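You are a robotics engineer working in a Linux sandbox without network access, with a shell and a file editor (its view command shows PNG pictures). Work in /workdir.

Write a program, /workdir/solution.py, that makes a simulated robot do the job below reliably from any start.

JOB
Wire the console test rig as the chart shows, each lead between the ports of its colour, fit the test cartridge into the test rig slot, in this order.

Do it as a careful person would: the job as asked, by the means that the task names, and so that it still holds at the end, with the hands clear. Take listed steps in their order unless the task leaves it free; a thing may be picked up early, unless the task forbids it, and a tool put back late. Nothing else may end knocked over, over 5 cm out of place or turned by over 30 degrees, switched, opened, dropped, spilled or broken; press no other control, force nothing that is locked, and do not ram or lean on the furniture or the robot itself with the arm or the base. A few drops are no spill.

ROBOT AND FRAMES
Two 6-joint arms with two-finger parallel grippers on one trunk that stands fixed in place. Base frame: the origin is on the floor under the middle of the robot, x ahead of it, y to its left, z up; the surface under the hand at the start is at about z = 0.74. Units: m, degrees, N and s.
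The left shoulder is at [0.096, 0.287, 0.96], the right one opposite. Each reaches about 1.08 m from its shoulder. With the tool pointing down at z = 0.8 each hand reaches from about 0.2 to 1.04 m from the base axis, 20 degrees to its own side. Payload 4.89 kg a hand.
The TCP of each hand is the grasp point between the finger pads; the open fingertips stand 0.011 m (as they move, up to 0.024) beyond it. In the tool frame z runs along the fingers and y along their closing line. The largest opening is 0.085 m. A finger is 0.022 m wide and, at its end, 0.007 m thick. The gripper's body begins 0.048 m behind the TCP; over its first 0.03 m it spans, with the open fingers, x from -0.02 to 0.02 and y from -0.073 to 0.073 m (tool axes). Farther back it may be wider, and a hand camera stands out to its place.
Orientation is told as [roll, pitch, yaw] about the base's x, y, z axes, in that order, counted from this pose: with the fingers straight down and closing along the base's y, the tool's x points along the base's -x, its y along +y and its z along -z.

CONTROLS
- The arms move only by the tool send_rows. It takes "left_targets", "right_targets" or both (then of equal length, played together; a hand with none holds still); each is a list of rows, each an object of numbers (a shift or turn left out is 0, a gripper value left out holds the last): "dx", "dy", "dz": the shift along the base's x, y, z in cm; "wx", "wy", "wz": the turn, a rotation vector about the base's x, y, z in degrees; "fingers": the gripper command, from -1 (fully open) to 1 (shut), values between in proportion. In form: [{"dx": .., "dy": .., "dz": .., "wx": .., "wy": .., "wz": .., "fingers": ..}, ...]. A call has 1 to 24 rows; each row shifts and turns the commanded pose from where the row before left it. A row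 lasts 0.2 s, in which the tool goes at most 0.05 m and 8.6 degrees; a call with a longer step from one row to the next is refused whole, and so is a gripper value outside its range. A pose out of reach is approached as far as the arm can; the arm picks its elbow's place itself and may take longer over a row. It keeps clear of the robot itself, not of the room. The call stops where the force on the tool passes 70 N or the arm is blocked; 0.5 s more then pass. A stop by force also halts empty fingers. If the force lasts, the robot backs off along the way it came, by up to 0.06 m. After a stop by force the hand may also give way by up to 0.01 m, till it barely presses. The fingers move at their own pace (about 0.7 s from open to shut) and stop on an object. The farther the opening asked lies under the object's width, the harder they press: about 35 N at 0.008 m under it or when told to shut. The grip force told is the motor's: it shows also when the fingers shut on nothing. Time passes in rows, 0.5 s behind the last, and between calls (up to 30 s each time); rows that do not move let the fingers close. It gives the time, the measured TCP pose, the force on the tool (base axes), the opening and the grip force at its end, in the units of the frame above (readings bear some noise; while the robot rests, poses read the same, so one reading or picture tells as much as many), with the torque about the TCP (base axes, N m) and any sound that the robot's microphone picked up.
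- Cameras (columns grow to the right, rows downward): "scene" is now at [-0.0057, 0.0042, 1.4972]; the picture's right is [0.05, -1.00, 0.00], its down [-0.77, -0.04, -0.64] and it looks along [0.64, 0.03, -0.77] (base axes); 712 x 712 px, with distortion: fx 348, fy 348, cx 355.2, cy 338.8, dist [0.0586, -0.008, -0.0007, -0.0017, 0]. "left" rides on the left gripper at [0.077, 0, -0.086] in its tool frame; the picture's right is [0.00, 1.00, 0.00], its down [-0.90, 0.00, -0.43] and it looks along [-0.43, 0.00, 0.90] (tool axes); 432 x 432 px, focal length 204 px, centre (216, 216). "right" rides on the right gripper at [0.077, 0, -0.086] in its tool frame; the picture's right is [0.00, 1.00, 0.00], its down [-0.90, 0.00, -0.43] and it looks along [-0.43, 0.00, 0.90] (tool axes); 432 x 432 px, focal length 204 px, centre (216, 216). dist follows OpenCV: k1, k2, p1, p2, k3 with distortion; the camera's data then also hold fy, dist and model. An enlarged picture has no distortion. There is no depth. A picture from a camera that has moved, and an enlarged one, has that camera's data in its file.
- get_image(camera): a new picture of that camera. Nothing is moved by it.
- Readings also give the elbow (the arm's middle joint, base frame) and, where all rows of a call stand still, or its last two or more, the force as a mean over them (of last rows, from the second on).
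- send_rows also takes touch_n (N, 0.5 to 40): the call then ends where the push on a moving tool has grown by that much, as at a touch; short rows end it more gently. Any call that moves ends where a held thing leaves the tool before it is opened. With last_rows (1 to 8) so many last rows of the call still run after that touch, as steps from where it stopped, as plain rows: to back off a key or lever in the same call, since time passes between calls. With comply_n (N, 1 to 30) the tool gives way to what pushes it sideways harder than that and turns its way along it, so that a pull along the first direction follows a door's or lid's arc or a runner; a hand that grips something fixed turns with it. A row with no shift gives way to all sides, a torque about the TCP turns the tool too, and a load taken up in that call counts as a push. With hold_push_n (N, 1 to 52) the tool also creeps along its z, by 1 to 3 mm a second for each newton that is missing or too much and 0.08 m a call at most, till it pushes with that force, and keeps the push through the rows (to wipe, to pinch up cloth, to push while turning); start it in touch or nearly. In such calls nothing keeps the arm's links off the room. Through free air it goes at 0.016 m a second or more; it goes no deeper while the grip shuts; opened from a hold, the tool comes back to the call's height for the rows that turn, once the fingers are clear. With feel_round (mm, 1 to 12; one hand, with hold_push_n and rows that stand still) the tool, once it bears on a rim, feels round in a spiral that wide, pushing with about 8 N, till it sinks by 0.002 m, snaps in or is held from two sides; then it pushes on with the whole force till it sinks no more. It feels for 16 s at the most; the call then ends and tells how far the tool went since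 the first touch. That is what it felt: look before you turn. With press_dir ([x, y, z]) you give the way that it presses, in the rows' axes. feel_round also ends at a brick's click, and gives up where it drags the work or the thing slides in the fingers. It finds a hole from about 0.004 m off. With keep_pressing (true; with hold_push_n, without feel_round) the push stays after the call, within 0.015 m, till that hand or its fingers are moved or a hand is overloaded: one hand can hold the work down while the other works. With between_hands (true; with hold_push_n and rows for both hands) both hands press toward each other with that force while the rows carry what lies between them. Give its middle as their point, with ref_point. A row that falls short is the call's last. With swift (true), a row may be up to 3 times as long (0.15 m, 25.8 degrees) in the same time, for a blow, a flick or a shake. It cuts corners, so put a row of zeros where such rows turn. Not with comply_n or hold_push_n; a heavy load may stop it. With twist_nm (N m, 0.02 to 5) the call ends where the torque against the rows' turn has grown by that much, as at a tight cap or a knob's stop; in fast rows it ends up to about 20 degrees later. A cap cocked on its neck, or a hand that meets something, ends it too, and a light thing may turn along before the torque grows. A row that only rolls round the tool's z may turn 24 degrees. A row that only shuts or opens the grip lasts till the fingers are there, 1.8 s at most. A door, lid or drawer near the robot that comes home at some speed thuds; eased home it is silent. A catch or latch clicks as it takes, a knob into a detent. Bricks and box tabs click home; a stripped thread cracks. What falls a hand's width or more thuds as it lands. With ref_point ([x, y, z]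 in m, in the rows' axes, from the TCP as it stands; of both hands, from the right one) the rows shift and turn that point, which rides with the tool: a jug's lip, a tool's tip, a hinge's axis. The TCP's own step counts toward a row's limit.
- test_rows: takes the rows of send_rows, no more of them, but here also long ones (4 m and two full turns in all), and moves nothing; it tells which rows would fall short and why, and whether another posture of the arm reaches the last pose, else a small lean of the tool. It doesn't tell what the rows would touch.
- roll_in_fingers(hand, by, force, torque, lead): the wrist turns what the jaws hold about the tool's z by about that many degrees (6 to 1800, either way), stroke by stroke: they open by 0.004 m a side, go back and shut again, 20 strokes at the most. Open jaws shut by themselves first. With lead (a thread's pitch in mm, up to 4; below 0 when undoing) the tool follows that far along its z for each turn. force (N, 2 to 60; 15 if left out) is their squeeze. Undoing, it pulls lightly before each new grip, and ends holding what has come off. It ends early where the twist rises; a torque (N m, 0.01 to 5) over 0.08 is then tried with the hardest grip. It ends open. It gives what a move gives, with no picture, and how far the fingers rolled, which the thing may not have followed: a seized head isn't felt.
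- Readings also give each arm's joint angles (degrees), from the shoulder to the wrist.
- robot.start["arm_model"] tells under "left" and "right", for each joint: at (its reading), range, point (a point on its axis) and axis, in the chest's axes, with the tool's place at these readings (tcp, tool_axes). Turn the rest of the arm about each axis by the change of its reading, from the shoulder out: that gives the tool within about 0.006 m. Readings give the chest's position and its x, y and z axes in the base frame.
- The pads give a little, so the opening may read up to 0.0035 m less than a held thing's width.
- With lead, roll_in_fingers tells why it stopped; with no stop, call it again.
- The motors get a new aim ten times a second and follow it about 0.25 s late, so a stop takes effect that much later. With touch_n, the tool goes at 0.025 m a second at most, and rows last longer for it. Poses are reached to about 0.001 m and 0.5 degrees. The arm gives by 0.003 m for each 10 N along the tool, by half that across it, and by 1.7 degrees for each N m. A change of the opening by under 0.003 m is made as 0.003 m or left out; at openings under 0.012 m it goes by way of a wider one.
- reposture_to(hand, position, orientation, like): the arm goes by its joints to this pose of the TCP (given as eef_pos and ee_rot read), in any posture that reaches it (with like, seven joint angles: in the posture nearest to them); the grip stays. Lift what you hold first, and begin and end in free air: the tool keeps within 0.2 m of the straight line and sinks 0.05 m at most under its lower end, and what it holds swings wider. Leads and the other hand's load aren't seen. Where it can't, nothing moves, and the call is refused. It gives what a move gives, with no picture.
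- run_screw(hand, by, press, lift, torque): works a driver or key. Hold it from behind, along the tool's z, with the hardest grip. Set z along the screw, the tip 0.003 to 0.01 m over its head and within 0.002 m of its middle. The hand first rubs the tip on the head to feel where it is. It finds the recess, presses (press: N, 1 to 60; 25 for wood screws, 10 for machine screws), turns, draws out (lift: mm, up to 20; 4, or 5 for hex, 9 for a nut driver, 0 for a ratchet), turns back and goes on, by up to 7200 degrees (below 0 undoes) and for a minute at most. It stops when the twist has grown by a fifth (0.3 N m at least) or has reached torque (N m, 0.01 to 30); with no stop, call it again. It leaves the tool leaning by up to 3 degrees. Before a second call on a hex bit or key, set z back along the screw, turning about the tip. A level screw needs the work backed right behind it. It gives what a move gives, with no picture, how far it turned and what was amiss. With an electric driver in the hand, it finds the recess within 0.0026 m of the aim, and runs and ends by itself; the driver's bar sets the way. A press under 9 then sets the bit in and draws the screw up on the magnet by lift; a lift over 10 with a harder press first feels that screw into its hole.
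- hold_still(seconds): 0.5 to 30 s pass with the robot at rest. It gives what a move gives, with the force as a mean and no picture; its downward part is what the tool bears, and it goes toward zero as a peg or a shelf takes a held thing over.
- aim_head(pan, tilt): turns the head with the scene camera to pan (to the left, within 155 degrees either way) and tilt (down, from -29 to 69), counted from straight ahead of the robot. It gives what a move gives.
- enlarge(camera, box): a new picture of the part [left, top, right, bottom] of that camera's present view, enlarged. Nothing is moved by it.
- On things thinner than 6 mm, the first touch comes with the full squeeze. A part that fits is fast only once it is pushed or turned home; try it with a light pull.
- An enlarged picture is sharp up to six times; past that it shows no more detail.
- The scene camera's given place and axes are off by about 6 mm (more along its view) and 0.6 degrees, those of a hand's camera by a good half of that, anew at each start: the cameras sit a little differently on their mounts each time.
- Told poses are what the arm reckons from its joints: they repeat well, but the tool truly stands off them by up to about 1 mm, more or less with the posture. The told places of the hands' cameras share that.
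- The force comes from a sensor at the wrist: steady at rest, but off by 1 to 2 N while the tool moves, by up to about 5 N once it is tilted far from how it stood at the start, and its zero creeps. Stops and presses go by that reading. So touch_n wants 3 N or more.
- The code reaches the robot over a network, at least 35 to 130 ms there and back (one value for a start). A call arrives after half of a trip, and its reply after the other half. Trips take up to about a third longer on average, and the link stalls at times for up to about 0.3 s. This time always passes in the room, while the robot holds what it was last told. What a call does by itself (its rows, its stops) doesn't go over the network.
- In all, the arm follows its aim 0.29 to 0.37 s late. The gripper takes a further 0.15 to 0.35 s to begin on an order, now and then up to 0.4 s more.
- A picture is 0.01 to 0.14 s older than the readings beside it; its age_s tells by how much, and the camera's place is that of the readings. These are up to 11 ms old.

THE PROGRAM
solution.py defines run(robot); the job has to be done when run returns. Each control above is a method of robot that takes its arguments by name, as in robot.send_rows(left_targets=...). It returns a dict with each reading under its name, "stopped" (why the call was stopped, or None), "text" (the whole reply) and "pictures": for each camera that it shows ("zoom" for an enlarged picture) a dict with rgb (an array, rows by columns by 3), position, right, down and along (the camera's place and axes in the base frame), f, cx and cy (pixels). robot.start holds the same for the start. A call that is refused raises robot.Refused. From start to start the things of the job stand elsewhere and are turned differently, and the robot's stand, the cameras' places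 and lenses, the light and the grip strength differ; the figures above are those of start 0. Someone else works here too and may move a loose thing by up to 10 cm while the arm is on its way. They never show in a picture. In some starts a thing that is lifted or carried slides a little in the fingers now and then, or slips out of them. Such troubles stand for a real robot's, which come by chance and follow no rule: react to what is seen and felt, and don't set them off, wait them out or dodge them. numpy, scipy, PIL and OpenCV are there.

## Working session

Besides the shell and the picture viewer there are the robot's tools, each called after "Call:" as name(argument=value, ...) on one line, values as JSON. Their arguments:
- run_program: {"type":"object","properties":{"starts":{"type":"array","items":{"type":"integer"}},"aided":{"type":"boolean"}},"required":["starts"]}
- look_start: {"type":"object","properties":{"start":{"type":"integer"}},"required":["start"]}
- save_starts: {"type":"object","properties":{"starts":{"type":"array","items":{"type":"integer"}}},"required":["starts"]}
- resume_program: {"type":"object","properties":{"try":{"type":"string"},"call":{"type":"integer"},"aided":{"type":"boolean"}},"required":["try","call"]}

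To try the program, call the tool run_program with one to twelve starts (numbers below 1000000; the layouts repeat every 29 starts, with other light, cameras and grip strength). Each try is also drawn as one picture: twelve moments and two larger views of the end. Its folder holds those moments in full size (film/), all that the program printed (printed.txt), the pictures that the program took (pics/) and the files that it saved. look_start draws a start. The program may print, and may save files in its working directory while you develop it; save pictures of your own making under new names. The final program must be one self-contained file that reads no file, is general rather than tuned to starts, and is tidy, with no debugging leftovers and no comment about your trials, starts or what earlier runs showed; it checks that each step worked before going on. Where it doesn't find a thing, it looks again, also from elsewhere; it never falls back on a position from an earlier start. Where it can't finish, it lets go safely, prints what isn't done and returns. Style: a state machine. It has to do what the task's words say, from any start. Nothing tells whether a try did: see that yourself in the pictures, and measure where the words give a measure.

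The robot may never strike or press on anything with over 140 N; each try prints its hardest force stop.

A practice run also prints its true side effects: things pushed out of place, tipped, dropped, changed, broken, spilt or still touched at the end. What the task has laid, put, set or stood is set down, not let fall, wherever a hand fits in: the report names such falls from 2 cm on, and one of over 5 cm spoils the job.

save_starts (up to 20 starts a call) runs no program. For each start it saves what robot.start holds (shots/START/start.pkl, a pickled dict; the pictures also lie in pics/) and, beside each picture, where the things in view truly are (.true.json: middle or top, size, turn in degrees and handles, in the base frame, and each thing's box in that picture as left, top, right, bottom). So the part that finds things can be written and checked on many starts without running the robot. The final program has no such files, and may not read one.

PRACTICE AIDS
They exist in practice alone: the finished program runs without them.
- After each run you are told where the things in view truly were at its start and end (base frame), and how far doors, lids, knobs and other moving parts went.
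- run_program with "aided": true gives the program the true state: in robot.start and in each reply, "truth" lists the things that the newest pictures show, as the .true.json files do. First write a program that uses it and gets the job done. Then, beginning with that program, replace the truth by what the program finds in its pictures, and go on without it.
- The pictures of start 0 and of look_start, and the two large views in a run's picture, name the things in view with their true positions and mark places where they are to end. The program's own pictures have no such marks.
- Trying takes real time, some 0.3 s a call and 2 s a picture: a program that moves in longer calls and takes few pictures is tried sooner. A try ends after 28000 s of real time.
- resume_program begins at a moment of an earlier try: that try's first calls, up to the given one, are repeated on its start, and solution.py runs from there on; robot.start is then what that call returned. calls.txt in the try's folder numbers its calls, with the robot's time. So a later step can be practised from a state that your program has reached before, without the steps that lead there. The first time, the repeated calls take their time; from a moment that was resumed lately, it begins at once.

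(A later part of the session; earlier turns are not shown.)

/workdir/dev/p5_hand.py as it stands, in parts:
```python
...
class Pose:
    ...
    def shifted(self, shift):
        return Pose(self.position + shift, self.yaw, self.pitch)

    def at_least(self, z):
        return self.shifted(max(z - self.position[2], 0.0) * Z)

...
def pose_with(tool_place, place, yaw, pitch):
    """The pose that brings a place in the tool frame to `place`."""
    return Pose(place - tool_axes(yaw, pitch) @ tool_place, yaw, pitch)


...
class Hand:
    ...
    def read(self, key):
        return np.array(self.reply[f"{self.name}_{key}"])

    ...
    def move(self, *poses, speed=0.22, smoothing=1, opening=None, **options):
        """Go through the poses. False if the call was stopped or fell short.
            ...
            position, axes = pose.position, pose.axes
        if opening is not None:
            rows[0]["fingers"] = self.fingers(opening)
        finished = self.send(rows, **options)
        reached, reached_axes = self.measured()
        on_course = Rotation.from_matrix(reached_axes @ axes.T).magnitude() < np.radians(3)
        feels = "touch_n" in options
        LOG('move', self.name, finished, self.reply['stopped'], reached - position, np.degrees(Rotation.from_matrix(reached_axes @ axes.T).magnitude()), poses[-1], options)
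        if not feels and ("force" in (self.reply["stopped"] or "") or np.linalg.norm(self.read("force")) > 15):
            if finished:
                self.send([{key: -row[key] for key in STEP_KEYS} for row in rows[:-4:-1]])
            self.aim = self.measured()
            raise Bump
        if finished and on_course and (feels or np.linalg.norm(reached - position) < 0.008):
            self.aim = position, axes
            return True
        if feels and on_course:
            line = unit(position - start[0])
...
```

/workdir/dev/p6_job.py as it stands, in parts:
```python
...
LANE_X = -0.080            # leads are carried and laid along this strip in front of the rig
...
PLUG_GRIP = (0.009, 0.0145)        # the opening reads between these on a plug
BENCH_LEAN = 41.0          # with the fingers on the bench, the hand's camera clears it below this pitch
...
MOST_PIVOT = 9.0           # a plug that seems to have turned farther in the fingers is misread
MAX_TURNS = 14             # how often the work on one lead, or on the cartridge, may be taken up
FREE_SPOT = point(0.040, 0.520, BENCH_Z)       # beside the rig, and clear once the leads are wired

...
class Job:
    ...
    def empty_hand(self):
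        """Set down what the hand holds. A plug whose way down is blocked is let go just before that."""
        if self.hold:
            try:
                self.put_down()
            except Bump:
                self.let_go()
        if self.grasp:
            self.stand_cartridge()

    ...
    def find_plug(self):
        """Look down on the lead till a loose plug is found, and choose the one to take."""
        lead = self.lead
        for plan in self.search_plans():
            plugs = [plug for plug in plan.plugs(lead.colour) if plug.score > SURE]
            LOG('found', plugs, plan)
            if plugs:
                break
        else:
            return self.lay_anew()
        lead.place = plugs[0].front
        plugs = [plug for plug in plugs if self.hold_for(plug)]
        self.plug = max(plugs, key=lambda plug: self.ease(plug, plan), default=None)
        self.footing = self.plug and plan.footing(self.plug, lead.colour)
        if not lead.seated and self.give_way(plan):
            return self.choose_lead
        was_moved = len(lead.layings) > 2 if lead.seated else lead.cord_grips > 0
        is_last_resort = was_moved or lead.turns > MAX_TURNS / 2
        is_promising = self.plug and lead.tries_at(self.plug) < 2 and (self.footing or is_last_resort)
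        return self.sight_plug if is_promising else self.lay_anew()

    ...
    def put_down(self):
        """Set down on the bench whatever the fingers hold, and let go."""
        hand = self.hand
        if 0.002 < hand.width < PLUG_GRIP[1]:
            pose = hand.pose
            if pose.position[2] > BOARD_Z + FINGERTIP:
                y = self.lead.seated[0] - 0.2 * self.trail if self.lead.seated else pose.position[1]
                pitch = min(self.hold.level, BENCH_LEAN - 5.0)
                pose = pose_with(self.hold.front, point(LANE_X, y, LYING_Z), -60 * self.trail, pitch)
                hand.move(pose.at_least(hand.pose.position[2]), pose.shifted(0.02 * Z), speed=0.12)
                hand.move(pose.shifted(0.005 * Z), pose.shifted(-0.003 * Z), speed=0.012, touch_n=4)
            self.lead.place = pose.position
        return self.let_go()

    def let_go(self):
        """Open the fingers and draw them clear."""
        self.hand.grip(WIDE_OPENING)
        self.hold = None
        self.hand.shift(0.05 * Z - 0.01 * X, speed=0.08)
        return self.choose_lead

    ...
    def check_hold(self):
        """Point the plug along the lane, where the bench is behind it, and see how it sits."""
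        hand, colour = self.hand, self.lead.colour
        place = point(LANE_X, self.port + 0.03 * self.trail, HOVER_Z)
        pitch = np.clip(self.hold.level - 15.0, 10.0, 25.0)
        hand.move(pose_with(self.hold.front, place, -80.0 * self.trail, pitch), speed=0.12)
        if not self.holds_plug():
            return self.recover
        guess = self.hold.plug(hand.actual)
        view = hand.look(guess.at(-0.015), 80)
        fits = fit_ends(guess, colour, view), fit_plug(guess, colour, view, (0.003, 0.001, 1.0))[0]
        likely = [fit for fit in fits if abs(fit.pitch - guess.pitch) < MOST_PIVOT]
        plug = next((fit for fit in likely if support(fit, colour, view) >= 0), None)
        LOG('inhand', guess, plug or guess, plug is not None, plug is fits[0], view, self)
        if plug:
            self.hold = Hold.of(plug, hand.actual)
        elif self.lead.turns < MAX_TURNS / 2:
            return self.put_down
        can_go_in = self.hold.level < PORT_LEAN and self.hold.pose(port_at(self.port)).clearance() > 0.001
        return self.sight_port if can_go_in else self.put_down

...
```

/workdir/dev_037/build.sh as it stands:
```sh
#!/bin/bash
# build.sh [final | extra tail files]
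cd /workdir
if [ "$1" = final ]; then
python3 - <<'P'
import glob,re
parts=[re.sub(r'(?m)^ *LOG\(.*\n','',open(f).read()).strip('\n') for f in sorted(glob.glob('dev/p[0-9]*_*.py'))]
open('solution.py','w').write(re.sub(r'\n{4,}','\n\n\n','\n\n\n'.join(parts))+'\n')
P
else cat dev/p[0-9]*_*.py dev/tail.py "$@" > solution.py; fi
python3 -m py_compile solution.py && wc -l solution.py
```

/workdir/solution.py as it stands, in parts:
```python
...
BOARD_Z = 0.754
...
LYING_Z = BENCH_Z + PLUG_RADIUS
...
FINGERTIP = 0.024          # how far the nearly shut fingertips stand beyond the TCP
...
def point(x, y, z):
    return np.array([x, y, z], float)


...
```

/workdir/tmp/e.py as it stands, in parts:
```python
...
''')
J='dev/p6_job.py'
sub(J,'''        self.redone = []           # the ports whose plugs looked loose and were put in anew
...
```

Call:
run_program(starts=[725,696,697,699,700,701,702,703,706,708], aided=true)

```text
start 725: the program ran to its end; ended at 800 s after 441 calls; force stops 0; side effects: none; picture: runs/044_start725/film.png
truly, at the start (base frame, m): patch lead middle [0.655, 0.533, 0.743]; power plug middle [0.749, 0.554, 0.746], turned -90.0 degrees; power plug middle [0.749, 0.512, 0.746], turned -90.0 degrees; patch lead middle [0.656, 0.601, 0.743]; phono plug middle [0.748, 0.622, 0.746], turned -90.0 degrees; phono plug middle [0.748, 0.58, 0.746], turned -90.0 degrees; patch lead middle [0.795, 0.581, 0.746]; phono plug middle [0.848, 0.573, 0.746], turned -125.0 degrees; phono plug middle [0.824, 0.539, 0.746], turned -125.0 degrees; patch lead middle [0.583, -0.475, 0.743]; phono plug middle [0.659, -0.417, 0.746], turned -65.0 degrees; phono plug middle [0.677, -0.455, 0.746], turned -65.0 degrees; patch lead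 middle [0.756, -0.552, 0.743]; monitor plug middle [0.84, -0.502, 0.746], turned -72.0 degrees; monitor plug middle [0.854, -0.542, 0.746], turned -72.0 degrees; test cartridge middle [0.818, 0.417, 0.785], turned -1.0 degrees
truly, at the end (base frame, m): patch lead middle [0.685, 0.275, 0.764]; power plug middle [0.774, 0.323, 0.784], turned -91.0 degrees; power plug middle [0.773, 0.231, 0.784], turned -91.0 degrees; patch lead middle [0.722, 0.007, 0.764]; phono plug middle [0.769, -0.092, 0.784], turned -90.0 degrees; phono plug middle [0.771, 0.081, 0.784], turned -92.0 degrees; patch lead middle [0.73, 0.077, 0.785]; phono plug middle [0.772, 0.17, 0.784], turned -87.0 degrees; phono plug middle [0.77, -0.001, 0.784], turned 86.0 degrees; patch lead middle [0.688, 0.038, 0.771]; phono plug middle [0.769, -0.047, 0.784], turned 88.0 degrees; phono plug middle [0.771, 0.125, 0.783], turned 92.0 degrees; patch lead middle [0.679, -0.196, 0.779]; monitor plug middle [0.769, -0.259, 0.784], turned -91.0 degrees; monitor plug middle [0.771, -0.146, 0.784], turned 90.0 degrees; test cartridge middle [0.841, 0.155, 0.847], turned -90.0 degrees
PLAN 8 False
Done: the rig is wired and the cartridge is fitted.
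{'survey': 1, 'find_plug': 16, 'sight_plug': 12, 'take_plug': 12, 'push_plug': 14, 'put_down': 2, 'unplug': 4, 'find_cartridge': 1}

start 696: the program ran to its end; ended at 583 s after 340 calls; force stops 1, the hardest at 70 N; side effects: none; picture: runs/044_start696/film.png
truly, at the start (base frame, m): patch lead middle [0.655, 0.533, 0.743]; power plug middle [0.749, 0.554, 0.746], turned -90.0 degrees; power plug middle [0.749, 0.512, 0.746], turned -90.0 degrees; patch lead middle [0.656, 0.601, 0.743]; phono plug middle [0.748, 0.622, 0.746], turned -90.0 degrees; phono plug middle [0.748, 0.58, 0.746], turned -90.0 degrees; patch lead middle [0.795, 0.581, 0.746]; phono plug middle [0.848, 0.573, 0.746], turned -125.0 degrees; phono plug middle [0.824, 0.539, 0.746], turned -125.0 degrees; patch lead middle [0.583, -0.475, 0.743]; phono plug middle [0.659, -0.417, 0.746], turned -65.0 degrees; phono plug middle [0.677, -0.455, 0.746], turned -65.0 degrees; patch lead middle [0.756, -0.552, 0.743]; monitor plug middle [0.84, -0.502, 0.746], turned -72.0 degrees; monitor plug middle [0.854, -0.542, 0.746], turned -72.0 degrees; test cartridge middle [0.818, 0.417, 0.785], turned -1.0 degrees
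truly, at the end (base frame, m): patch lead middle [0.685, 0.278, 0.763]; power plug middle [0.774, 0.323, 0.784], turned -91.0 degrees; power plug middle [0.773, 0.231, 0.784], turned -91.0 degrees; patch lead middle [0.722, 0.012, 0.769]; phono plug middle [0.769, -0.092, 0.784], turned -92.0 degrees; phono plug middle [0.771, 0.081, 0.784], turned -90.0 degrees; patch lead middle [0.723, 0.074, 0.781]; phono plug middle [0.77, -0.002, 0.784], turned -92.0 degrees; phono plug middle [0.772, 0.171, 0.784], turned 90.0 degrees; patch lead middle [0.711, 0.05, 0.765]; phono plug middle [0.769, -0.047, 0.784], turned -91.0 degrees; phono plug middle [0.771, 0.126, 0.784], turned -91.0 degrees; patch lead middle [0.68, -0.196, 0.779]; monitor plug middle [0.769, -0.259, 0.784], turned -91.0 degrees; monitor plug middle [0.771, -0.146, 0.784], turned 90.0 degrees; test cartridge middle [0.841, 0.155, 0.847], turned -91.0 degrees
PLAN 3 True
Done: the rig is wired and the cartridge is fitted.
{'survey': 1, 'find_plug': 12, 'sight_plug': 11, 'take_plug': 11, 'push_plug': 11, 'put_down': 1, 'unplug': 1, 'back_off': 1, 'find_cartridge': 1}

start 697: the program ran to its end; ended at 511 s after 306 calls; force stops 0; side effects: none; picture: runs/044_start697/film.png
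truly, at the start (base frame, m): patch lead middle [0.447, 0.495, 0.743]; power plug middle [0.543, 0.497, 0.746], turned -101.0 degrees; power plug middle [0.535, 0.456, 0.746], turned -101.0 degrees; patch lead middle [0.506, 0.551, 0.743]; phono plug middle [0.598, 0.572, 0.746], turned -90.0 degrees; phono plug middle [0.598, 0.53, 0.746], turned -90.0 degrees; patch lead middle [0.759, 0.477, 0.743]; phono plug middle [0.821, 0.549, 0.746], turned -54.0 degrees; phono plug middle [0.846, 0.516, 0.746], turned -54.0 degrees; patch lead middle [0.557, -0.486, 0.743]; phono plug middle [0.651, -0.506, 0.746], turned -114.0 degrees; phono plug middle [0.634, -0.544, 0.746], turned -114.0 degrees; patch lead middle [0.436, -0.583, 0.743]; monitor plug middle [0.53, -0.557, 0.746], turned -86.0 degrees; monitor plug middle [0.533, -0.599, 0.746], turned -86.0 degrees; test cartridge middle [0.627, 0.387, 0.785], turned -2.0 degrees
truly, at the end (base frame, m): patch lead middle [0.491, 0.249, 0.762]; power plug middle [0.581, 0.293, 0.784], turned -92.0 degrees; power plug middle [0.578, 0.201, 0.784], turned -92.0 degrees; patch lead middle [0.493, -0.033, 0.762]; phono plug middle [0.574, 0.051, 0.784], turned -91.0 degrees; phono plug middle [0.569, -0.122, 0.784], turned -93.0 degrees; patch lead middle [0.494, 0.056, 0.766]; phono plug middle [0.576, 0.141, 0.784], turned -91.0 degrees; phono plug middle [0.571, -0.032, 0.784], turned -92.0 degrees; patch lead middle [0.537, 0.012, 0.783]; phono plug middle [0.57, -0.077, 0.784], turned -92.0 degrees; phono plug middle [0.575, 0.096, 0.784], turned -93.0 degrees; patch lead middle [0.528, -0.217, 0.762]; monitor plug middle [0.567, -0.289, 0.784], turned -92.0 degrees; monitor plug middle [0.57, -0.176, 0.784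], turned -92.0 degrees; test cartridge middle [0.645, 0.124, 0.847], turned -92.0 degrees
PLAN 5 False
Done: the rig is wired and the cartridge is fitted.
{'survey': 1, 'find_plug': 11, 'sight_plug': 11, 'take_plug': 11, 'push_plug': 10, 'put_down': 1, 'find_cartridge': 1}

start 699: the program ran to its end; ended at 554 s after 309 calls; force stops 0; side effects: none; picture: runs/044_start699/film.png
truly, at the start (base frame, m): patch lead middle [0.438, 0.438, 0.743]; power plug middle [0.534, 0.436, 0.746], turned -104.0 degrees; power plug middle [0.524, 0.395, 0.746], turned -104.0 degrees; patch lead middle [0.497, 0.507, 0.743]; phono plug middle [0.59, 0.526, 0.746], turned -92.0 degrees; phono plug middle [0.589, 0.484, 0.746], turned -92.0 degrees; patch lead middle [0.742, 0.358, 0.746]; phono plug middle [0.793, 0.338, 0.746], turned -79.0 degrees; phono plug middle [0.8, 0.297, 0.746], turned -79.0 degrees; patch lead middle [0.485, -0.556, 0.743]; phono plug middle [0.575, -0.524, 0.746], turned -83.0 degrees; phono plug middle [0.58, -0.566, 0.746], turned -83.0 degrees; patch lead middle [0.628, -0.609, 0.743]; monitor plug middle [0.704, -0.548, 0.746], turned -64.0 degrees; monitor plug middle [0.723, -0.586, 0.746], turned -64.0 degrees; test cartridge middle [0.641, 0.339, 0.785], turned 1.0 degrees
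truly, at the end (base frame, m): patch lead middle [0.513, 0.195, 0.763]; power plug middle [0.6, 0.243, 0.784], turned -89.0 degrees; power plug middle [0.602, 0.151, 0.784], turned -89.0 degrees; patch lead middle [0.529, -0.087, 0.765]; phono plug middle [0.606, 0.001, 0.784], turned -88.0 degrees; phono plug middle [0.61, -0.171, 0.784], turned -90.0 degrees; patch lead middle [0.528, 0.013, 0.775]; phono plug middle [0.604, 0.091, 0.784], turned -88.0 degrees; phono plug middle [0.608, -0.081, 0.784], turned -89.0 degrees; patch lead middle [0.526, -0.038, 0.773]; phono plug middle [0.608, -0.126, 0.784], turned -90.0 degrees; phono plug middle [0.605, 0.046, 0.784], turned 93.0 degrees; patch lead middle [0.574, -0.267, 0.762]; monitor plug middle [0.616, -0.338, 0.784], turned -89.0 degrees; monitor plug middle [0.613, -0.225, 0.784], turned -89.0 degrees; test cartridge middle [0.673, 0.078, 0.847], turned -89.0 degrees
PLAN 2 False
Done: the rig is wired and the cartridge is fitted.
{'survey': 1, 'find_plug': 11, 'sight_plug': 11, 'take_plug': 11, 'push_plug': 10, 'put_down': 1, 'find_cartridge': 1}

start 700: the program ran to its end; ended at 585 s after 326 calls; force stops 0; side effects: none; picture: runs/044_start700/film.png
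truly, at the start (base frame, m): patch lead middle [0.668, 0.413, 0.743]; power plug middle [0.761, 0.421, 0.746], turned -99.0 degrees; power plug middle [0.761, 0.394, 0.746], turned -90.0 degrees; patch lead middle [0.663, 0.501, 0.743]; phono plug middle [0.755, 0.523, 0.746], turned -90.0 degrees; phono plug middle [0.756, 0.481, 0.746], turned -90.0 degrees; patch lead middle [0.77, 0.467, 0.743]; phono plug middle [0.863, 0.489, 0.746], turned -89.0 degrees; phono plug middle [0.863, 0.447, 0.746], turned -89.0 degrees; patch lead middle [0.597, -0.584, 0.743]; phono plug middle [0.674, -0.528, 0.746], turned -67.0 degrees; phono plug middle [0.691, -0.567, 0.746], turned -67.0 degrees; patch lead middle [0.725, -0.596, 0.743]; monitor plug middle [0.826, -0.592, 0.746], turned -114.0 degrees; monitor plug middle [0.809, -0.63, 0.746], turned -114.0 degrees; test cartridge middle [0.778, 0.315, 0.785], turned 2.0 degrees
truly, at the end (base frame, m): patch lead middle [0.65, 0.174, 0.778]; power plug middle [0.742, 0.126, 0.784], turned -88.0 degrees; power plug middle [0.739, 0.218, 0.784], turned 93.0 degrees; patch lead middle [0.684, -0.113, 0.773]; phono plug middle [0.748, -0.024, 0.784], turned -87.0 degrees; phono plug middle [0.755, -0.196, 0.784], turned -88.0 degrees; patch lead middle [0.668, -0.018, 0.781]; phono plug middle [0.745, 0.066, 0.784], turned -87.0 degrees; phono plug middle [0.751, -0.106, 0.784], turned 92.0 degrees; patch lead middle [0.668, -0.068, 0.782]; phono plug middle [0.753, -0.152, 0.784], turned -88.0 degrees; phono plug middle [0.746, 0.021, 0.784], turned 95.0 degrees; patch lead middle [0.673, -0.3, 0.768]; monitor plug middle [0.764, -0.363, 0.784], turned -88.0 degrees; monitor plug middle [0.76, -0.25, 0.784], turned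 93.0 degrees; test cartridge middle [0.814, 0.054, 0.847], turned -88.0 degrees
PLAN 6 True
Done: the rig is wired and the cartridge is fitted.
{'survey': 1, 'find_plug': 12, 'sight_plug': 11, 'take_plug': 11, 'push_plug': 10, 'put_down': 1, 'find_cartridge': 1}

start 701: the program ran to its end; ended at 585 s after 330 calls; force stops 0; side effects: none; picture: runs/044_start701/film.png
truly, at the start (base frame, m): patch lead middle [0.498, 0.421, 0.743]; power plug middle [0.566, 0.489, 0.746], turned -58.0 degrees; power plug middle [0.588, 0.453, 0.746], turned -58.0 degrees; patch lead middle [0.456, 0.551, 0.743]; phono plug middle [0.548, 0.572, 0.746], turned -90.0 degrees; phono plug middle [0.548, 0.53, 0.746], turned -90.0 degrees; patch lead middle [0.671, 0.418, 0.743]; phono plug middle [0.753, 0.437, 0.746], turned -71.0 degrees; phono plug middle [0.767, 0.398, 0.746], turned -71.0 degrees; patch lead middle [0.402, -0.518, 0.743]; phono plug middle [0.491, -0.484, 0.746], turned -82.0 degrees; phono plug middle [0.498, -0.529, 0.747], turned -83.0 degrees; patch lead middle [0.54, -0.535, 0.743]; monitor plug middle [0.636, -0.519, 0.746], turned -92.0 degrees; monitor plug middle [0.634, -0.561, 0.746], turned -92.0 degrees; test cartridge middle [0.587, 0.363, 0.785], turned 0.0 degrees
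truly, at the end (base frame, m): patch lead middle [0.49, 0.241, 0.768]; power plug middle [0.543, 0.176, 0.784], turned -90.0 degrees; power plug middle [0.543, 0.268, 0.784], turned -90.0 degrees; patch lead middle [0.478, -0.06, 0.773]; phono plug middle [0.542, -0.147, 0.784], turned -91.0 degrees; phono plug middle [0.543, 0.026, 0.784], turned -89.0 degrees; patch lead middle [0.461, 0.031, 0.775]; phono plug middle [0.543, 0.116, 0.784], turned -89.0 degrees; phono plug middle [0.542, -0.057, 0.784], turned -90.0 degrees; patch lead middle [0.468, -0.004, 0.772]; phono plug middle [0.542, -0.102, 0.784], turned -91.0 degrees; phono plug middle [0.542, 0.071, 0.783], turned 106.0 degrees; patch lead middle [0.455, -0.257, 0.763]; monitor plug middle [0.545, -0.201, 0.784], turned -90.0 degrees; monitor plug middle [0.544, -0.314, 0.784], turned -90.0 degrees; test cartridge middle [0.612, 0.101, 0.847], turned -90.0 degrees
PLAN 9 False
Done: the rig is wired and the cartridge is fitted.
{'survey': 1, 'find_plug': 14, 'sight_plug': 12, 'take_plug': 11, 'push_plug': 11, 'put_down': 1, 'unplug': 1, 'find_cartridge': 1}

start 702: the program ran to its end; ended at 563 s after 317 calls; force stops 0; side effects: none; picture: runs/044_start702/film.png
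truly, at the start (base frame, m): patch lead middle [0.49, 0.317, 0.743]; power plug middle [0.56, 0.382, 0.746], turned -60.0 degrees; power plug middle [0.581, 0.346, 0.746], turned -60.0 degrees; patch lead middle [0.415, 0.434, 0.743]; phono plug middle [0.504, 0.466, 0.746], turned -83.0 degrees; phono plug middle [0.509, 0.425, 0.746], turned -83.0 degrees; patch lead middle [0.78, 0.326, 0.743]; phono plug middle [0.874, 0.34, 0.746], turned -94.0 degrees; phono plug middle [0.871, 0.299, 0.746], turned -94.0 degrees; patch lead middle [0.557, -0.647, 0.743]; phono plug middle [0.633, -0.642, 0.746], turned -71.0 degrees; phono plug middle [0.647, -0.681, 0.746], turned -71.0 degrees; patch lead middle [0.413, -0.657, 0.742]; monitor plug middle [0.51, -0.652, 0.746], turned -99.0 degrees; monitor plug middle [0.504, -0.694, 0.746], turned -99.0 degrees; test cartridge middle [0.647, 0.269, 0.785], turned -3.0 degrees
truly, at the end (base frame, m): patch lead middle [0.509, 0.134, 0.762]; power plug middle [0.6, 0.176, 0.783], turned -93.0 degrees; power plug middle [0.595, 0.085, 0.784], turned -93.0 degrees; patch lead middle [0.505, -0.148, 0.763]; phono plug middle [0.587, -0.066, 0.784], turned -92.0 degrees; phono plug middle [0.579, -0.238, 0.784], turned -94.0 degrees; patch lead middle [0.506, -0.058, 0.774]; phono plug middle [0.592, 0.024, 0.784], turned -92.0 degrees; phono plug middle [0.583, -0.148, 0.784], turned -93.0 degrees; patch lead middle [0.51, -0.104, 0.781]; phono plug middle [0.581, -0.193, 0.784], turned -93.0 degrees; phono plug middle [0.59, -0.02, 0.784], turned 87.0 degrees; patch lead middle [0.487, -0.344, 0.763]; monitor plug middle [0.579, -0.292, 0.784], turned -93.0 degrees; monitor plug middle [0.573, -0.405, 0.784], turned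 -93.0 degrees; test cartridge middle [0.66, 0.006, 0.847], turned -93.0 degrees
PLAN 5 False
Done: the rig is wired and the cartridge is fitted.
{'survey': 1, 'find_plug': 11, 'sight_plug': 11, 'take_plug': 11, 'push_plug': 11, 'put_down': 1, 'find_cartridge': 1}

start 703: the program ran to its end; ended at 528 s after 308 calls; force stops 0; side effects: none; picture: runs/044_start703/film.png
truly, at the start (base frame, m): patch lead middle [0.563, 0.428, 0.743]; power plug middle [0.658, 0.441, 0.746], turned -95.0 degrees; power plug middle [0.654, 0.399, 0.746], turned -95.0 degrees; patch lead middle [0.556, 0.501, 0.743]; phono plug middle [0.648, 0.522, 0.746], turned -90.0 degrees; phono plug middle [0.648, 0.48, 0.746], turned -90.0 degrees; patch lead middle [0.796, 0.46, 0.743]; phono plug middle [0.886, 0.489, 0.746], turned -85.0 degrees; phono plug middle [0.89, 0.447, 0.746], turned -85.0 degrees; patch lead middle [0.542, -0.559, 0.745]; phono plug middle [0.635, -0.538, 0.746], turned -88.0 degrees; phono plug middle [0.636, -0.571, 0.746], turned -90.0 degrees; patch lead middle [0.615, -0.58, 0.743]; monitor plug middle [0.713, -0.573, 0.746], turned -98.0 degrees; monitor plug middle [0.706, -0.614, 0.746], turned -97.0 degrees; test cartridge middle [0.711, 0.318, 0.785], turned -1.0 degrees
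truly, at the end (base frame, m): patch lead middle [0.576, 0.179, 0.762]; power plug middle [0.665, 0.223, 0.784], turned -91.0 degrees; power plug middle [0.663, 0.132, 0.784], turned -92.0 degrees; patch lead middle [0.593, -0.103, 0.77]; phono plug middle [0.656, -0.191, 0.784], turned -93.0 degrees; phono plug middle [0.66, -0.019, 0.784], turned -90.0 degrees; patch lead middle [0.581, -0.013, 0.766]; phono plug middle [0.662, 0.071, 0.784], turned -91.0 degrees; phono plug middle [0.658, -0.101, 0.784], turned -92.0 degrees; patch lead middle [0.601, -0.049, 0.765]; phono plug middle [0.657, -0.146, 0.784], turned -92.0 degrees; phono plug middle [0.661, 0.027, 0.784], turned -92.0 degrees; patch lead middle [0.567, -0.3, 0.763]; monitor plug middle [0.657, -0.245, 0.784], turned -91.0 degrees; monitor plug middle [0.655, -0.358, 0.784], turned -91.0 degrees; test cartridge middle [0.73, 0.055, 0.847], turned -91.0 degrees
PLAN 7 False
Done: the rig is wired and the cartridge is fitted.
{'survey': 1, 'find_plug': 12, 'sight_plug': 11, 'take_plug': 11, 'push_plug': 10, 'put_down': 1, 'find_cartridge': 1}

start 706: the program ran to its end; ended at 522 s after 315 calls; force stops 0; side effects: none; picture: runs/044_start706/film.png
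truly, at the start (base frame, m): patch lead middle [0.603, 0.562, 0.743]; power plug middle [0.694, 0.596, 0.746], turned -87.0 degrees; power plug middle [0.696, 0.554, 0.746], turned -87.0 degrees; patch lead middle [0.451, 0.624, 0.743]; phono plug middle [0.546, 0.619, 0.746], turned -105.0 degrees; phono plug middle [0.534, 0.579, 0.746], turned -105.0 degrees; patch lead middle [0.76, 0.45, 0.751]; phono plug middle [0.84, 0.498, 0.746], turned -72.0 degrees; phono plug middle [0.853, 0.458, 0.746], turned -72.0 degrees; patch lead middle [0.489, -0.434, 0.743]; phono plug middle [0.583, -0.418, 0.746], turned -93.0 degrees; phono plug middle [0.581, -0.46, 0.746], turned -93.0 degrees; patch lead middle [0.578, -0.505, 0.743]; monitor plug middle [0.675, -0.493, 0.746], turned -95.0 degrees; monitor plug middle [0.672, -0.535, 0.746], turned -95.0 degrees; test cartridge middle [0.659, 0.431, 0.785], turned -4.0 degrees
truly, at the end (base frame, m): patch lead middle [0.517, 0.295, 0.763]; power plug middle [0.609, 0.339, 0.784], turned -94.0 degrees; power plug middle [0.602, 0.248, 0.784], turned -94.0 degrees; patch lead middle [0.506, 0.018, 0.762]; phono plug middle [0.59, 0.098, 0.784], turned -93.0 degrees; phono plug middle [0.577, -0.074, 0.784], turned -95.0 degrees; patch lead middle [0.511, 0.107, 0.767]; phono plug middle [0.597, 0.188, 0.784], turned -94.0 degrees; phono plug middle [0.584, 0.016, 0.784], turned -95.0 degrees; patch lead middle [0.507, 0.063, 0.764]; phono plug middle [0.594, 0.143, 0.784], turned -93.0 degrees; phono plug middle [0.581, -0.029, 0.784], turned -95.0 degrees; patch lead middle [0.511, -0.162, 0.773]; monitor plug middle [0.567, -0.241, 0.784], turned -95.0 degrees; monitor plug middle [0.576, -0.128, 0.784],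 turned -94.0 degrees; test cartridge middle [0.665, 0.168, 0.847], turned -94.0 degrees
PLAN 1 False
Done: the rig is wired and the cartridge is fitted.
{'survey': 1, 'find_plug': 11, 'sight_plug': 11, 'take_plug': 11, 'push_plug': 10, 'put_down': 1, 'find_cartridge': 1}

start 708: the program ran to its end; ended at 524 s after 306 calls; force stops 0; side effects: none; picture: runs/044_start708/film.png
truly, at the start (base frame, m): patch lead middle [0.396, 0.481, 0.741]; power plug middle [0.47, 0.542, 0.746], turned -63.0 degrees; power plug middle [0.489, 0.505, 0.746], turned -63.0 degrees; patch lead middle [0.49, 0.599, 0.743]; phono plug middle [0.581, 0.626, 0.746], turned -86.0 degrees; phono plug middle [0.583, 0.584, 0.746], turned -86.0 degrees; patch lead middle [0.803, 0.447, 0.743]; phono plug middle [0.884, 0.498, 0.746], turned -71.0 degrees; phono plug middle [0.898, 0.458, 0.746], turned -71.0 degrees; patch lead middle [0.442, -0.425, 0.743]; phono plug middle [0.537, -0.413, 0.746], turned -95.0 degrees; phono plug middle [0.533, -0.454, 0.746], turned -95.0 degrees; patch lead middle [0.595, -0.471, 0.743]; monitor plug middle [0.691, -0.441, 0.746], turned -96.0 degrees; monitor plug middle [0.687, -0.483, 0.746], turned -96.0 degrees; test cartridge middle [0.651, 0.437, 0.785], turned 1.0 degrees
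truly, at the end (base frame, m): patch lead middle [0.521, 0.294, 0.763]; power plug middle [0.609, 0.342, 0.784], turned -89.0 degrees; power plug middle [0.61, 0.25, 0.783], turned -89.0 degrees; patch lead middle [0.535, 0.012, 0.765]; phono plug middle [0.612, 0.099, 0.784], turned -88.0 degrees; phono plug middle [0.615, -0.073, 0.784], turned -90.0 degrees; patch lead middle [0.53, 0.097, 0.779]; phono plug middle [0.611, 0.189, 0.784], turned -88.0 degrees; phono plug middle [0.614, 0.017, 0.784], turned -90.0 degrees; patch lead middle [0.537, 0.066, 0.775]; phono plug middle [0.614, -0.028, 0.784], turned -90.0 degrees; phono plug middle [0.612, 0.145, 0.784], turned 91.0 degrees; patch lead middle [0.58, -0.172, 0.767]; monitor plug middle [0.619, -0.24, 0.784], turned -90.0 degrees; monitor plug middle [0.618, -0.127, 0.784], turned -89.0 degrees; test cartridge middle [0.68, 0.176, 0.847], turned -90.0 degrees
PLAN 7 False
Done: the rig is wired and the cartridge is fitted.
{'survey': 1, 'find_plug': 11, 'sight_plug': 11, 'take_plug': 11, 'push_plug': 10, 'put_down': 1, 'find_cartridge': 1}
```

```bash
cd /workdir; grep -A14 SABOTAGE runs/044_start696/log.txt | cut -c1-210; echo; grep -A9 SABOTAGE runs/044_start700/log.txt | cut -c1-210; echo; sed -n '/find_plug yellow/,/find_plug black/p' runs/044_start725/log.txt | grep -v "settle\|== \(choose\|let_go\|check_hold\|sight\|raise\|take\|push\)\|spot [brw]\|heard\|pressed\| port \[" | cut -c1-170
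```

```text
132 232.5 SABOTAGE level True
134 234.7 inhand moved [0. 0. 0.] p 0.0 (-45.2) 0 0 err[ 1.2 -1.2  1.8] dyaw -4.5 dpitch -65.2 (true 20) w 0.012 port 0.0564 -1.0
134 234.7 == put_down red left
135 237.4 MOVE left True [ 3.7  0.3 20.1] 7.6 Pose(position=array([-0.092 ,  0.0623,  0.7581]), yaw=np.float64(60.0), pitch=70.0)
136 238.7 == back_off red left
137 240.1 STOP stopped in row 4 (left hand): the force on the tool passed its limit at 70 N (the readings are from after the stop); the commanded pose is now the measured one
137 240.1 MOVE left False [ 0.3  0.3 35.7] 0.3 Pose(position=array([-0.092 ,  0.0623,  0.7581]), yaw=np.float64(60.0), pitch=70.0)
141 246.6 slot 0.015 (array([0.001 , 0.0004, 0.    ]), np.float64(-0.0))
141 246.6 == choose_lead red left
141 246.6 == find_plug red left
143 248.7 found ['(-0.094,0.124,0.7460 y86 p0.0 s1.05) room 0/24'] None
143 248.7 == sight_plug red left
145 252.8 close (-0.095,0.126,0.7461 y87 p0.2 s1.05) 1 1 err[ 2.1 -0.1  0.2] dyaw 0.3 dpitch -1.8 (true 2)
145 252.8 == take_plug red left
147 254.8 settle [-0.7 -1.   0.2] [-0.2  0.   0. ]

180 322.7 SABOTAGE level True
182 325.6 inhand moved [0. 0. 0.] p 0.0 (-45.0) 0 0 err[-0.7  0.4 -2.1] dyaw -1.0 dpitch -63.0 (true 18) w 0.0125 port -0.0267 1
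182 325.6 == put_down yellow left
183 329.0 STOP stopped in row 10 (left hand): the arm was blocked (forearm on something outside); the commanded pose is now the measured one
183 329.0 MOVE left False [-6.3 -1.4 66.2] 0.4 Pose(position=array([-0.0934,  0.0503,  0.7588]), yaw=-60, pitch=70.0)
184 332.1 STOP stopped in row 9 (left hand): the arm was blocked (forearm on something outside); the commanded pose is now the measured one
186 335.0 == choose_lead yellow left
186 335.0 == find_plug yellow left
188 338.6 found ['(-0.058,0.012,0.7460 y-55 p0.0 s1.00) room 32/24'] None
188 338.6 == take_cord yellow left

227 418.6 == find_plug yellow right
230 427.1 found ['(0.071,0.542,0.7460 y-35 p0.0 s1.03) room 0/24', '(0.047,0.508,0.7460 y-34 p0.0 s0.96) room 0/0'] None
232 429.8 close (0.070,0.542,0.7460 y-35 p0.0 s1.03) 1 1 err[0.9 0.7 0.7] dyaw -0.3 dpitch 0.0 (true 0)
236 437.0 gripped err[0.9 0.7 0.7] dyaw -0.3 dpitch 0.0 (true 0) footing [ 0. 24.] off [-0.2 -0.4 -0.1] w 0.0124 hold [-15.9   0.   20.2] 4.8
236 437.0 == lay_lead yellow left
241 451.9 inhand moved [0.6 0.  0. ] p -0.1 (5.1) 1 1 err[ 1.4 -0.2  0. ] dyaw -0.6 dpitch 0.1 (true 5) w 0.0124 port -0.0267 1
247 462.9 pushed  snap [ 0.1 -0.5 -0.5] [-1.8  0.5 -0.7]
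251 469.2 == find_plug yellow left
253 472.0 found [] None
260 475.7 spot yellow [-0.1084  0.0751  0.746 ]
262 481.3 found [] None
264 483.7 found [] None
264 483.7 == unplug yellow left
267 489.3 unplug [ 0.001   0.     -0.0002] 0.0124
268 491.7 == lay_lead yellow left
273 506.0 inhand moved [-1.   0.  -0.1] p 0.1 (5.1) 1 1 err[ 1.9 -0.7  0.7] dyaw -0.4 dpitch 0.1 (true 5) w 0.0124 port -0.0267 1
279 517.0 pushed  snap [-0.5 -0.1 -0.2] [-0.6  0.  -0.5]
283 523.3 == find_plug yellow left
285 526.1 found [] None
292 529.8 spot yellow [-0.1287  0.061   0.746 ]
294 535.5 found [] None
296 538.1 found [] None
296 538.1 == unplug yellow left
299 543.9 unplug [ 0.0003 -0.0001 -0.0007] 0.0124
300 546.2 == lay_lead yellow left
305 561.1 inhand moved [-0.7  0.   0.3] p 1.4 (6.2) 1 1 err[ 1.3 -0.6  0.6] dyaw -0.7 dpitch 0.2 (true 6) w 0.0124 port 0.1466 1
311 572.2 pushed  snap [ 0.2 -0.7 -0.7] [-1.7  0.3 -0.1]
315 578.0 == find_plug yellow left
317 580.8 found [] None
324 584.1 spot yellow [-0.0866  0.2265  0.746 ]
326 589.3 found ['(-0.088,0.229,0.7460 y73 p0.0 s1.04) room 0/24'] None
328 593.2 close (-0.089,0.229,0.7460 y73 p0.0 s1.04) 1 1 err[ 0.  -0.1  0.7] dyaw 0.1 dpitch 0.0 (true 0)
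332 599.2 gripped err[ 0.  -0.1  0.7] dyaw 0.1 dpitch 0.0 (true 0) footing [ 0. 24.] off [ 0.2  0.1 -0.4] w 0.0121 hold [-15.8   0.   20. ] 5.1
335 605.5 inhand moved [-0.8 -0.  -0.5] p -1.4 (3.5) 1 1 err[0.7 0.2 0.7] dyaw 2.4 dpitch -1.5 (true 5) w 0.0121 port -0.0267 1.0
341 616.4 pushed  snap [-1.2 -0.2 -0.4] [-2.5  1.5  1.6]
345 622.9 == find_plug black left
```

```bash
cd /workdir; grep -H "STOP" runs/0{17,18,19,20,23,24,25,26,31,32,33,34,35,36,43,44}*/log.txt | sed -E 's/runs\/([0-9]+)_start([0-9]+).*hand\): /\1 /; s/ at [0-9]+ N.*//; s/; the commanded.*//' | awk '{r=$1; $1=""; c[$0]++; if(index(R[$0],r)==0) R[$0]=R[$0]" "r} END{for(k in c) print c[k],k,"|",R[k]}' | sort -rn | cut -c1-220; grep -l "blocked" runs/*/log.txt
```

```text
72  it sank and bears again, or is held from two sides |  017 018 019 020 023 024 033 034 035 036 043 044
10  the force on the tool passed its limit |  025 033 043 044
8  the held thing left the tool |  017 018 020 025 036 043
2  the arm was blocked (forearm on something outside) |  044
runs/044_start700/log.txt
```

```bash
cd /workdir; python3 - <<'E'
def sub(f,a,b):
    s=open(f).read(); assert s.count(a)==1,(f,a,s.count(a)); open(f,'w').write(s.replace(a,b))
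J='dev/p6_job.py'; H='dev/p5_hand.py'
sub(J,'''        """Set down what the hand holds. A plug whose way down is blocked is let go just before that."""
        if self.hold:
            try:
                self.put_down()
            except Bump:
                self.let_go()
''','''        """Set down what the hand holds."""
        if self.hold:
            self.put_down()
''')
sub(J,'''        """Set down on the bench whatever the fingers hold, and let go."""
        hand = self.hand
        if 0.002 < hand.width < PLUG_GRIP[1]:
            pose = hand.pose
            if pose.position[2] > BOARD_Z + FINGERTIP:
                y = self.lead.seated[0] - 0.2 * self.trail if self.lead.seated else pose.position[1]
                pitch = min(self.hold.level, BENCH_LEAN - 5.0)
                pose = pose_with(self.hold.front, point(LANE_X, y, LYING_Z), -60 * self.trail, pitch)
                hand.move(pose.at_least(hand.pose.position[2]), pose.shifted(0.02 * Z), speed=0.12)
                hand.move(pose.shifted(0.005 * Z), pose.shifted(-0.003 * Z), speed=0.012, touch_n=4)
            self.lead.place = pose.position
        return self.let_go()
''','''        """Set down on the bench whatever the fingers hold, and let go, even if the way down is barred."""
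        hand = self.hand
        try:
            if 0.002 < hand.width < PLUG_GRIP[1] and hand.pose.position[2] > BOARD_Z + FINGERTIP:
                y = self.lead.seated[0] - 0.2 * self.trail if self.lead.seated else hand.pose.position[1]
                pitch = min(self.hold.level, BENCH_LEAN - 5.0)
                pose = pose_with(self.hold.front, point(LANE_X, y, LYING_Z), -60 * self.trail, pitch)
                hand.move(pose.at_least(hand.pose.position[2]), pose.shifted(0.02 * Z), speed=0.12)
                hand.move(pose.shifted(0.005 * Z), pose.shifted(-0.003 * Z), speed=0.012, touch_n=4)
        finally:
            self.lead.place = point(*hand.pose.position[:2], LYING_Z)
            self.let_go()
        return self.choose_lead
''')
sub(J,'''MAX_TURNS = 14             # how often the work on one lead, or on the cartridge, may be taken up
''','''MAX_TURNS = 20             # how often the work on one lead, or on the cartridge, may be taken up
CHOOSY_TURNS = 7           # after so many turns at one lead, doubtful grips are tried too
''')
sub(J,'lead.turns > MAX_TURNS / 2','lead.turns > CHOOSY_TURNS')
sub(J,'self.lead.turns < MAX_TURNS / 2','self.lead.turns < CHOOSY_TURNS')
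sub(H,'''        if not feels and ("force" in (self.reply["stopped"] or "") or np.linalg.norm(self.read("force")) > 15):
''','''        was_barred = any(word in (self.reply["stopped"] or "") for word in ("force", "blocked"))
        if not feels and (was_barred or np.linalg.norm(self.read("force")) > 15):
''')
E
grep -n "put_down" dev/p6_job.py; dev/build.sh final; awk 'length>120' solution.py; grep -n "LOG\|truth" solution.py; python3 -m pyflakes solution.py 2>&1 | head; md5sum solution.py
```

```text
203:            self.put_down()
370:    def put_down(self):
482:        self.put_down()
513:            return self.put_down
515:        return self.sight_port if can_go_in else self.put_down
532:        self.put_down()
565:        return self.check_hold if self.pushes < 3 else self.put_down
1768 solution.py
python3.13: No module named pyflakes
671b89efa3d8fbd5d34823fec1779fa4  solution.py
```

```bash
cd /workdir; cp solution.py solution_045.py; rm -rf dev_045; cp -r dev dev_045; cat dev/seq.py dev/ends.py
```

```text
import sys,glob,json,os
names={230:'O',110:'c',80:'h',90:'p',140:'W',300:'r',240:'k',130:'s',260:'K',170:'v',200:'t'}
for r in sys.argv[1:]:
  for d in sorted(glob.glob(f'/workdir/runs/{r}_*')):
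    fs=sorted(glob.glob(d+'/pics/*.json'),key=lambda f:int(os.path.basename(f).split('_')[0])); out='';skip=False
    for f in fs:
        if 'true' in f or f.split('/')[-1].startswith('000'): continue
        if 'scene' in f: skip=True; continue
        if skip: out+='S'; skip=False; continue
        size=204*432/json.load(open(f))['f']; n=names[min(names,key=lambda k:abs(k/size-1))]
        out+=' '+n if n=='O' else n
    out=out.replace('kkkk','').replace('OOOO','').replace(' Ochp','.')
    print(os.path.basename(d),out)
import sys,glob,cv2,numpy as np
run=sys.argv[1]
ims=[]
for d in sorted(glob.glob(f'runs/{run}_start*')):
    f=sorted(glob.glob(d+'/film/*.png'))[-1]
    im=cv2.imread(f)
    z=sorted(glob.glob(d+'/pics/*zoom.png'))
    print(d,im.shape,z[-1],cv2.imread(z[-1]).shape)
    a=cv2.resize(cv2.imread(z[-1]),(400,400))
    cv2.putText(a,d.split('start')[1],(5,20),0,.7,(0,0,255),2)
    ims.append(a)
while len(ims)%4: ims.append(np.zeros_like(ims[0]))
cv2.imwrite('tmp/a.png',np.vstack([np.hstack(ims[i:i+4]) for i in range(0,len(ims),4)]))
```

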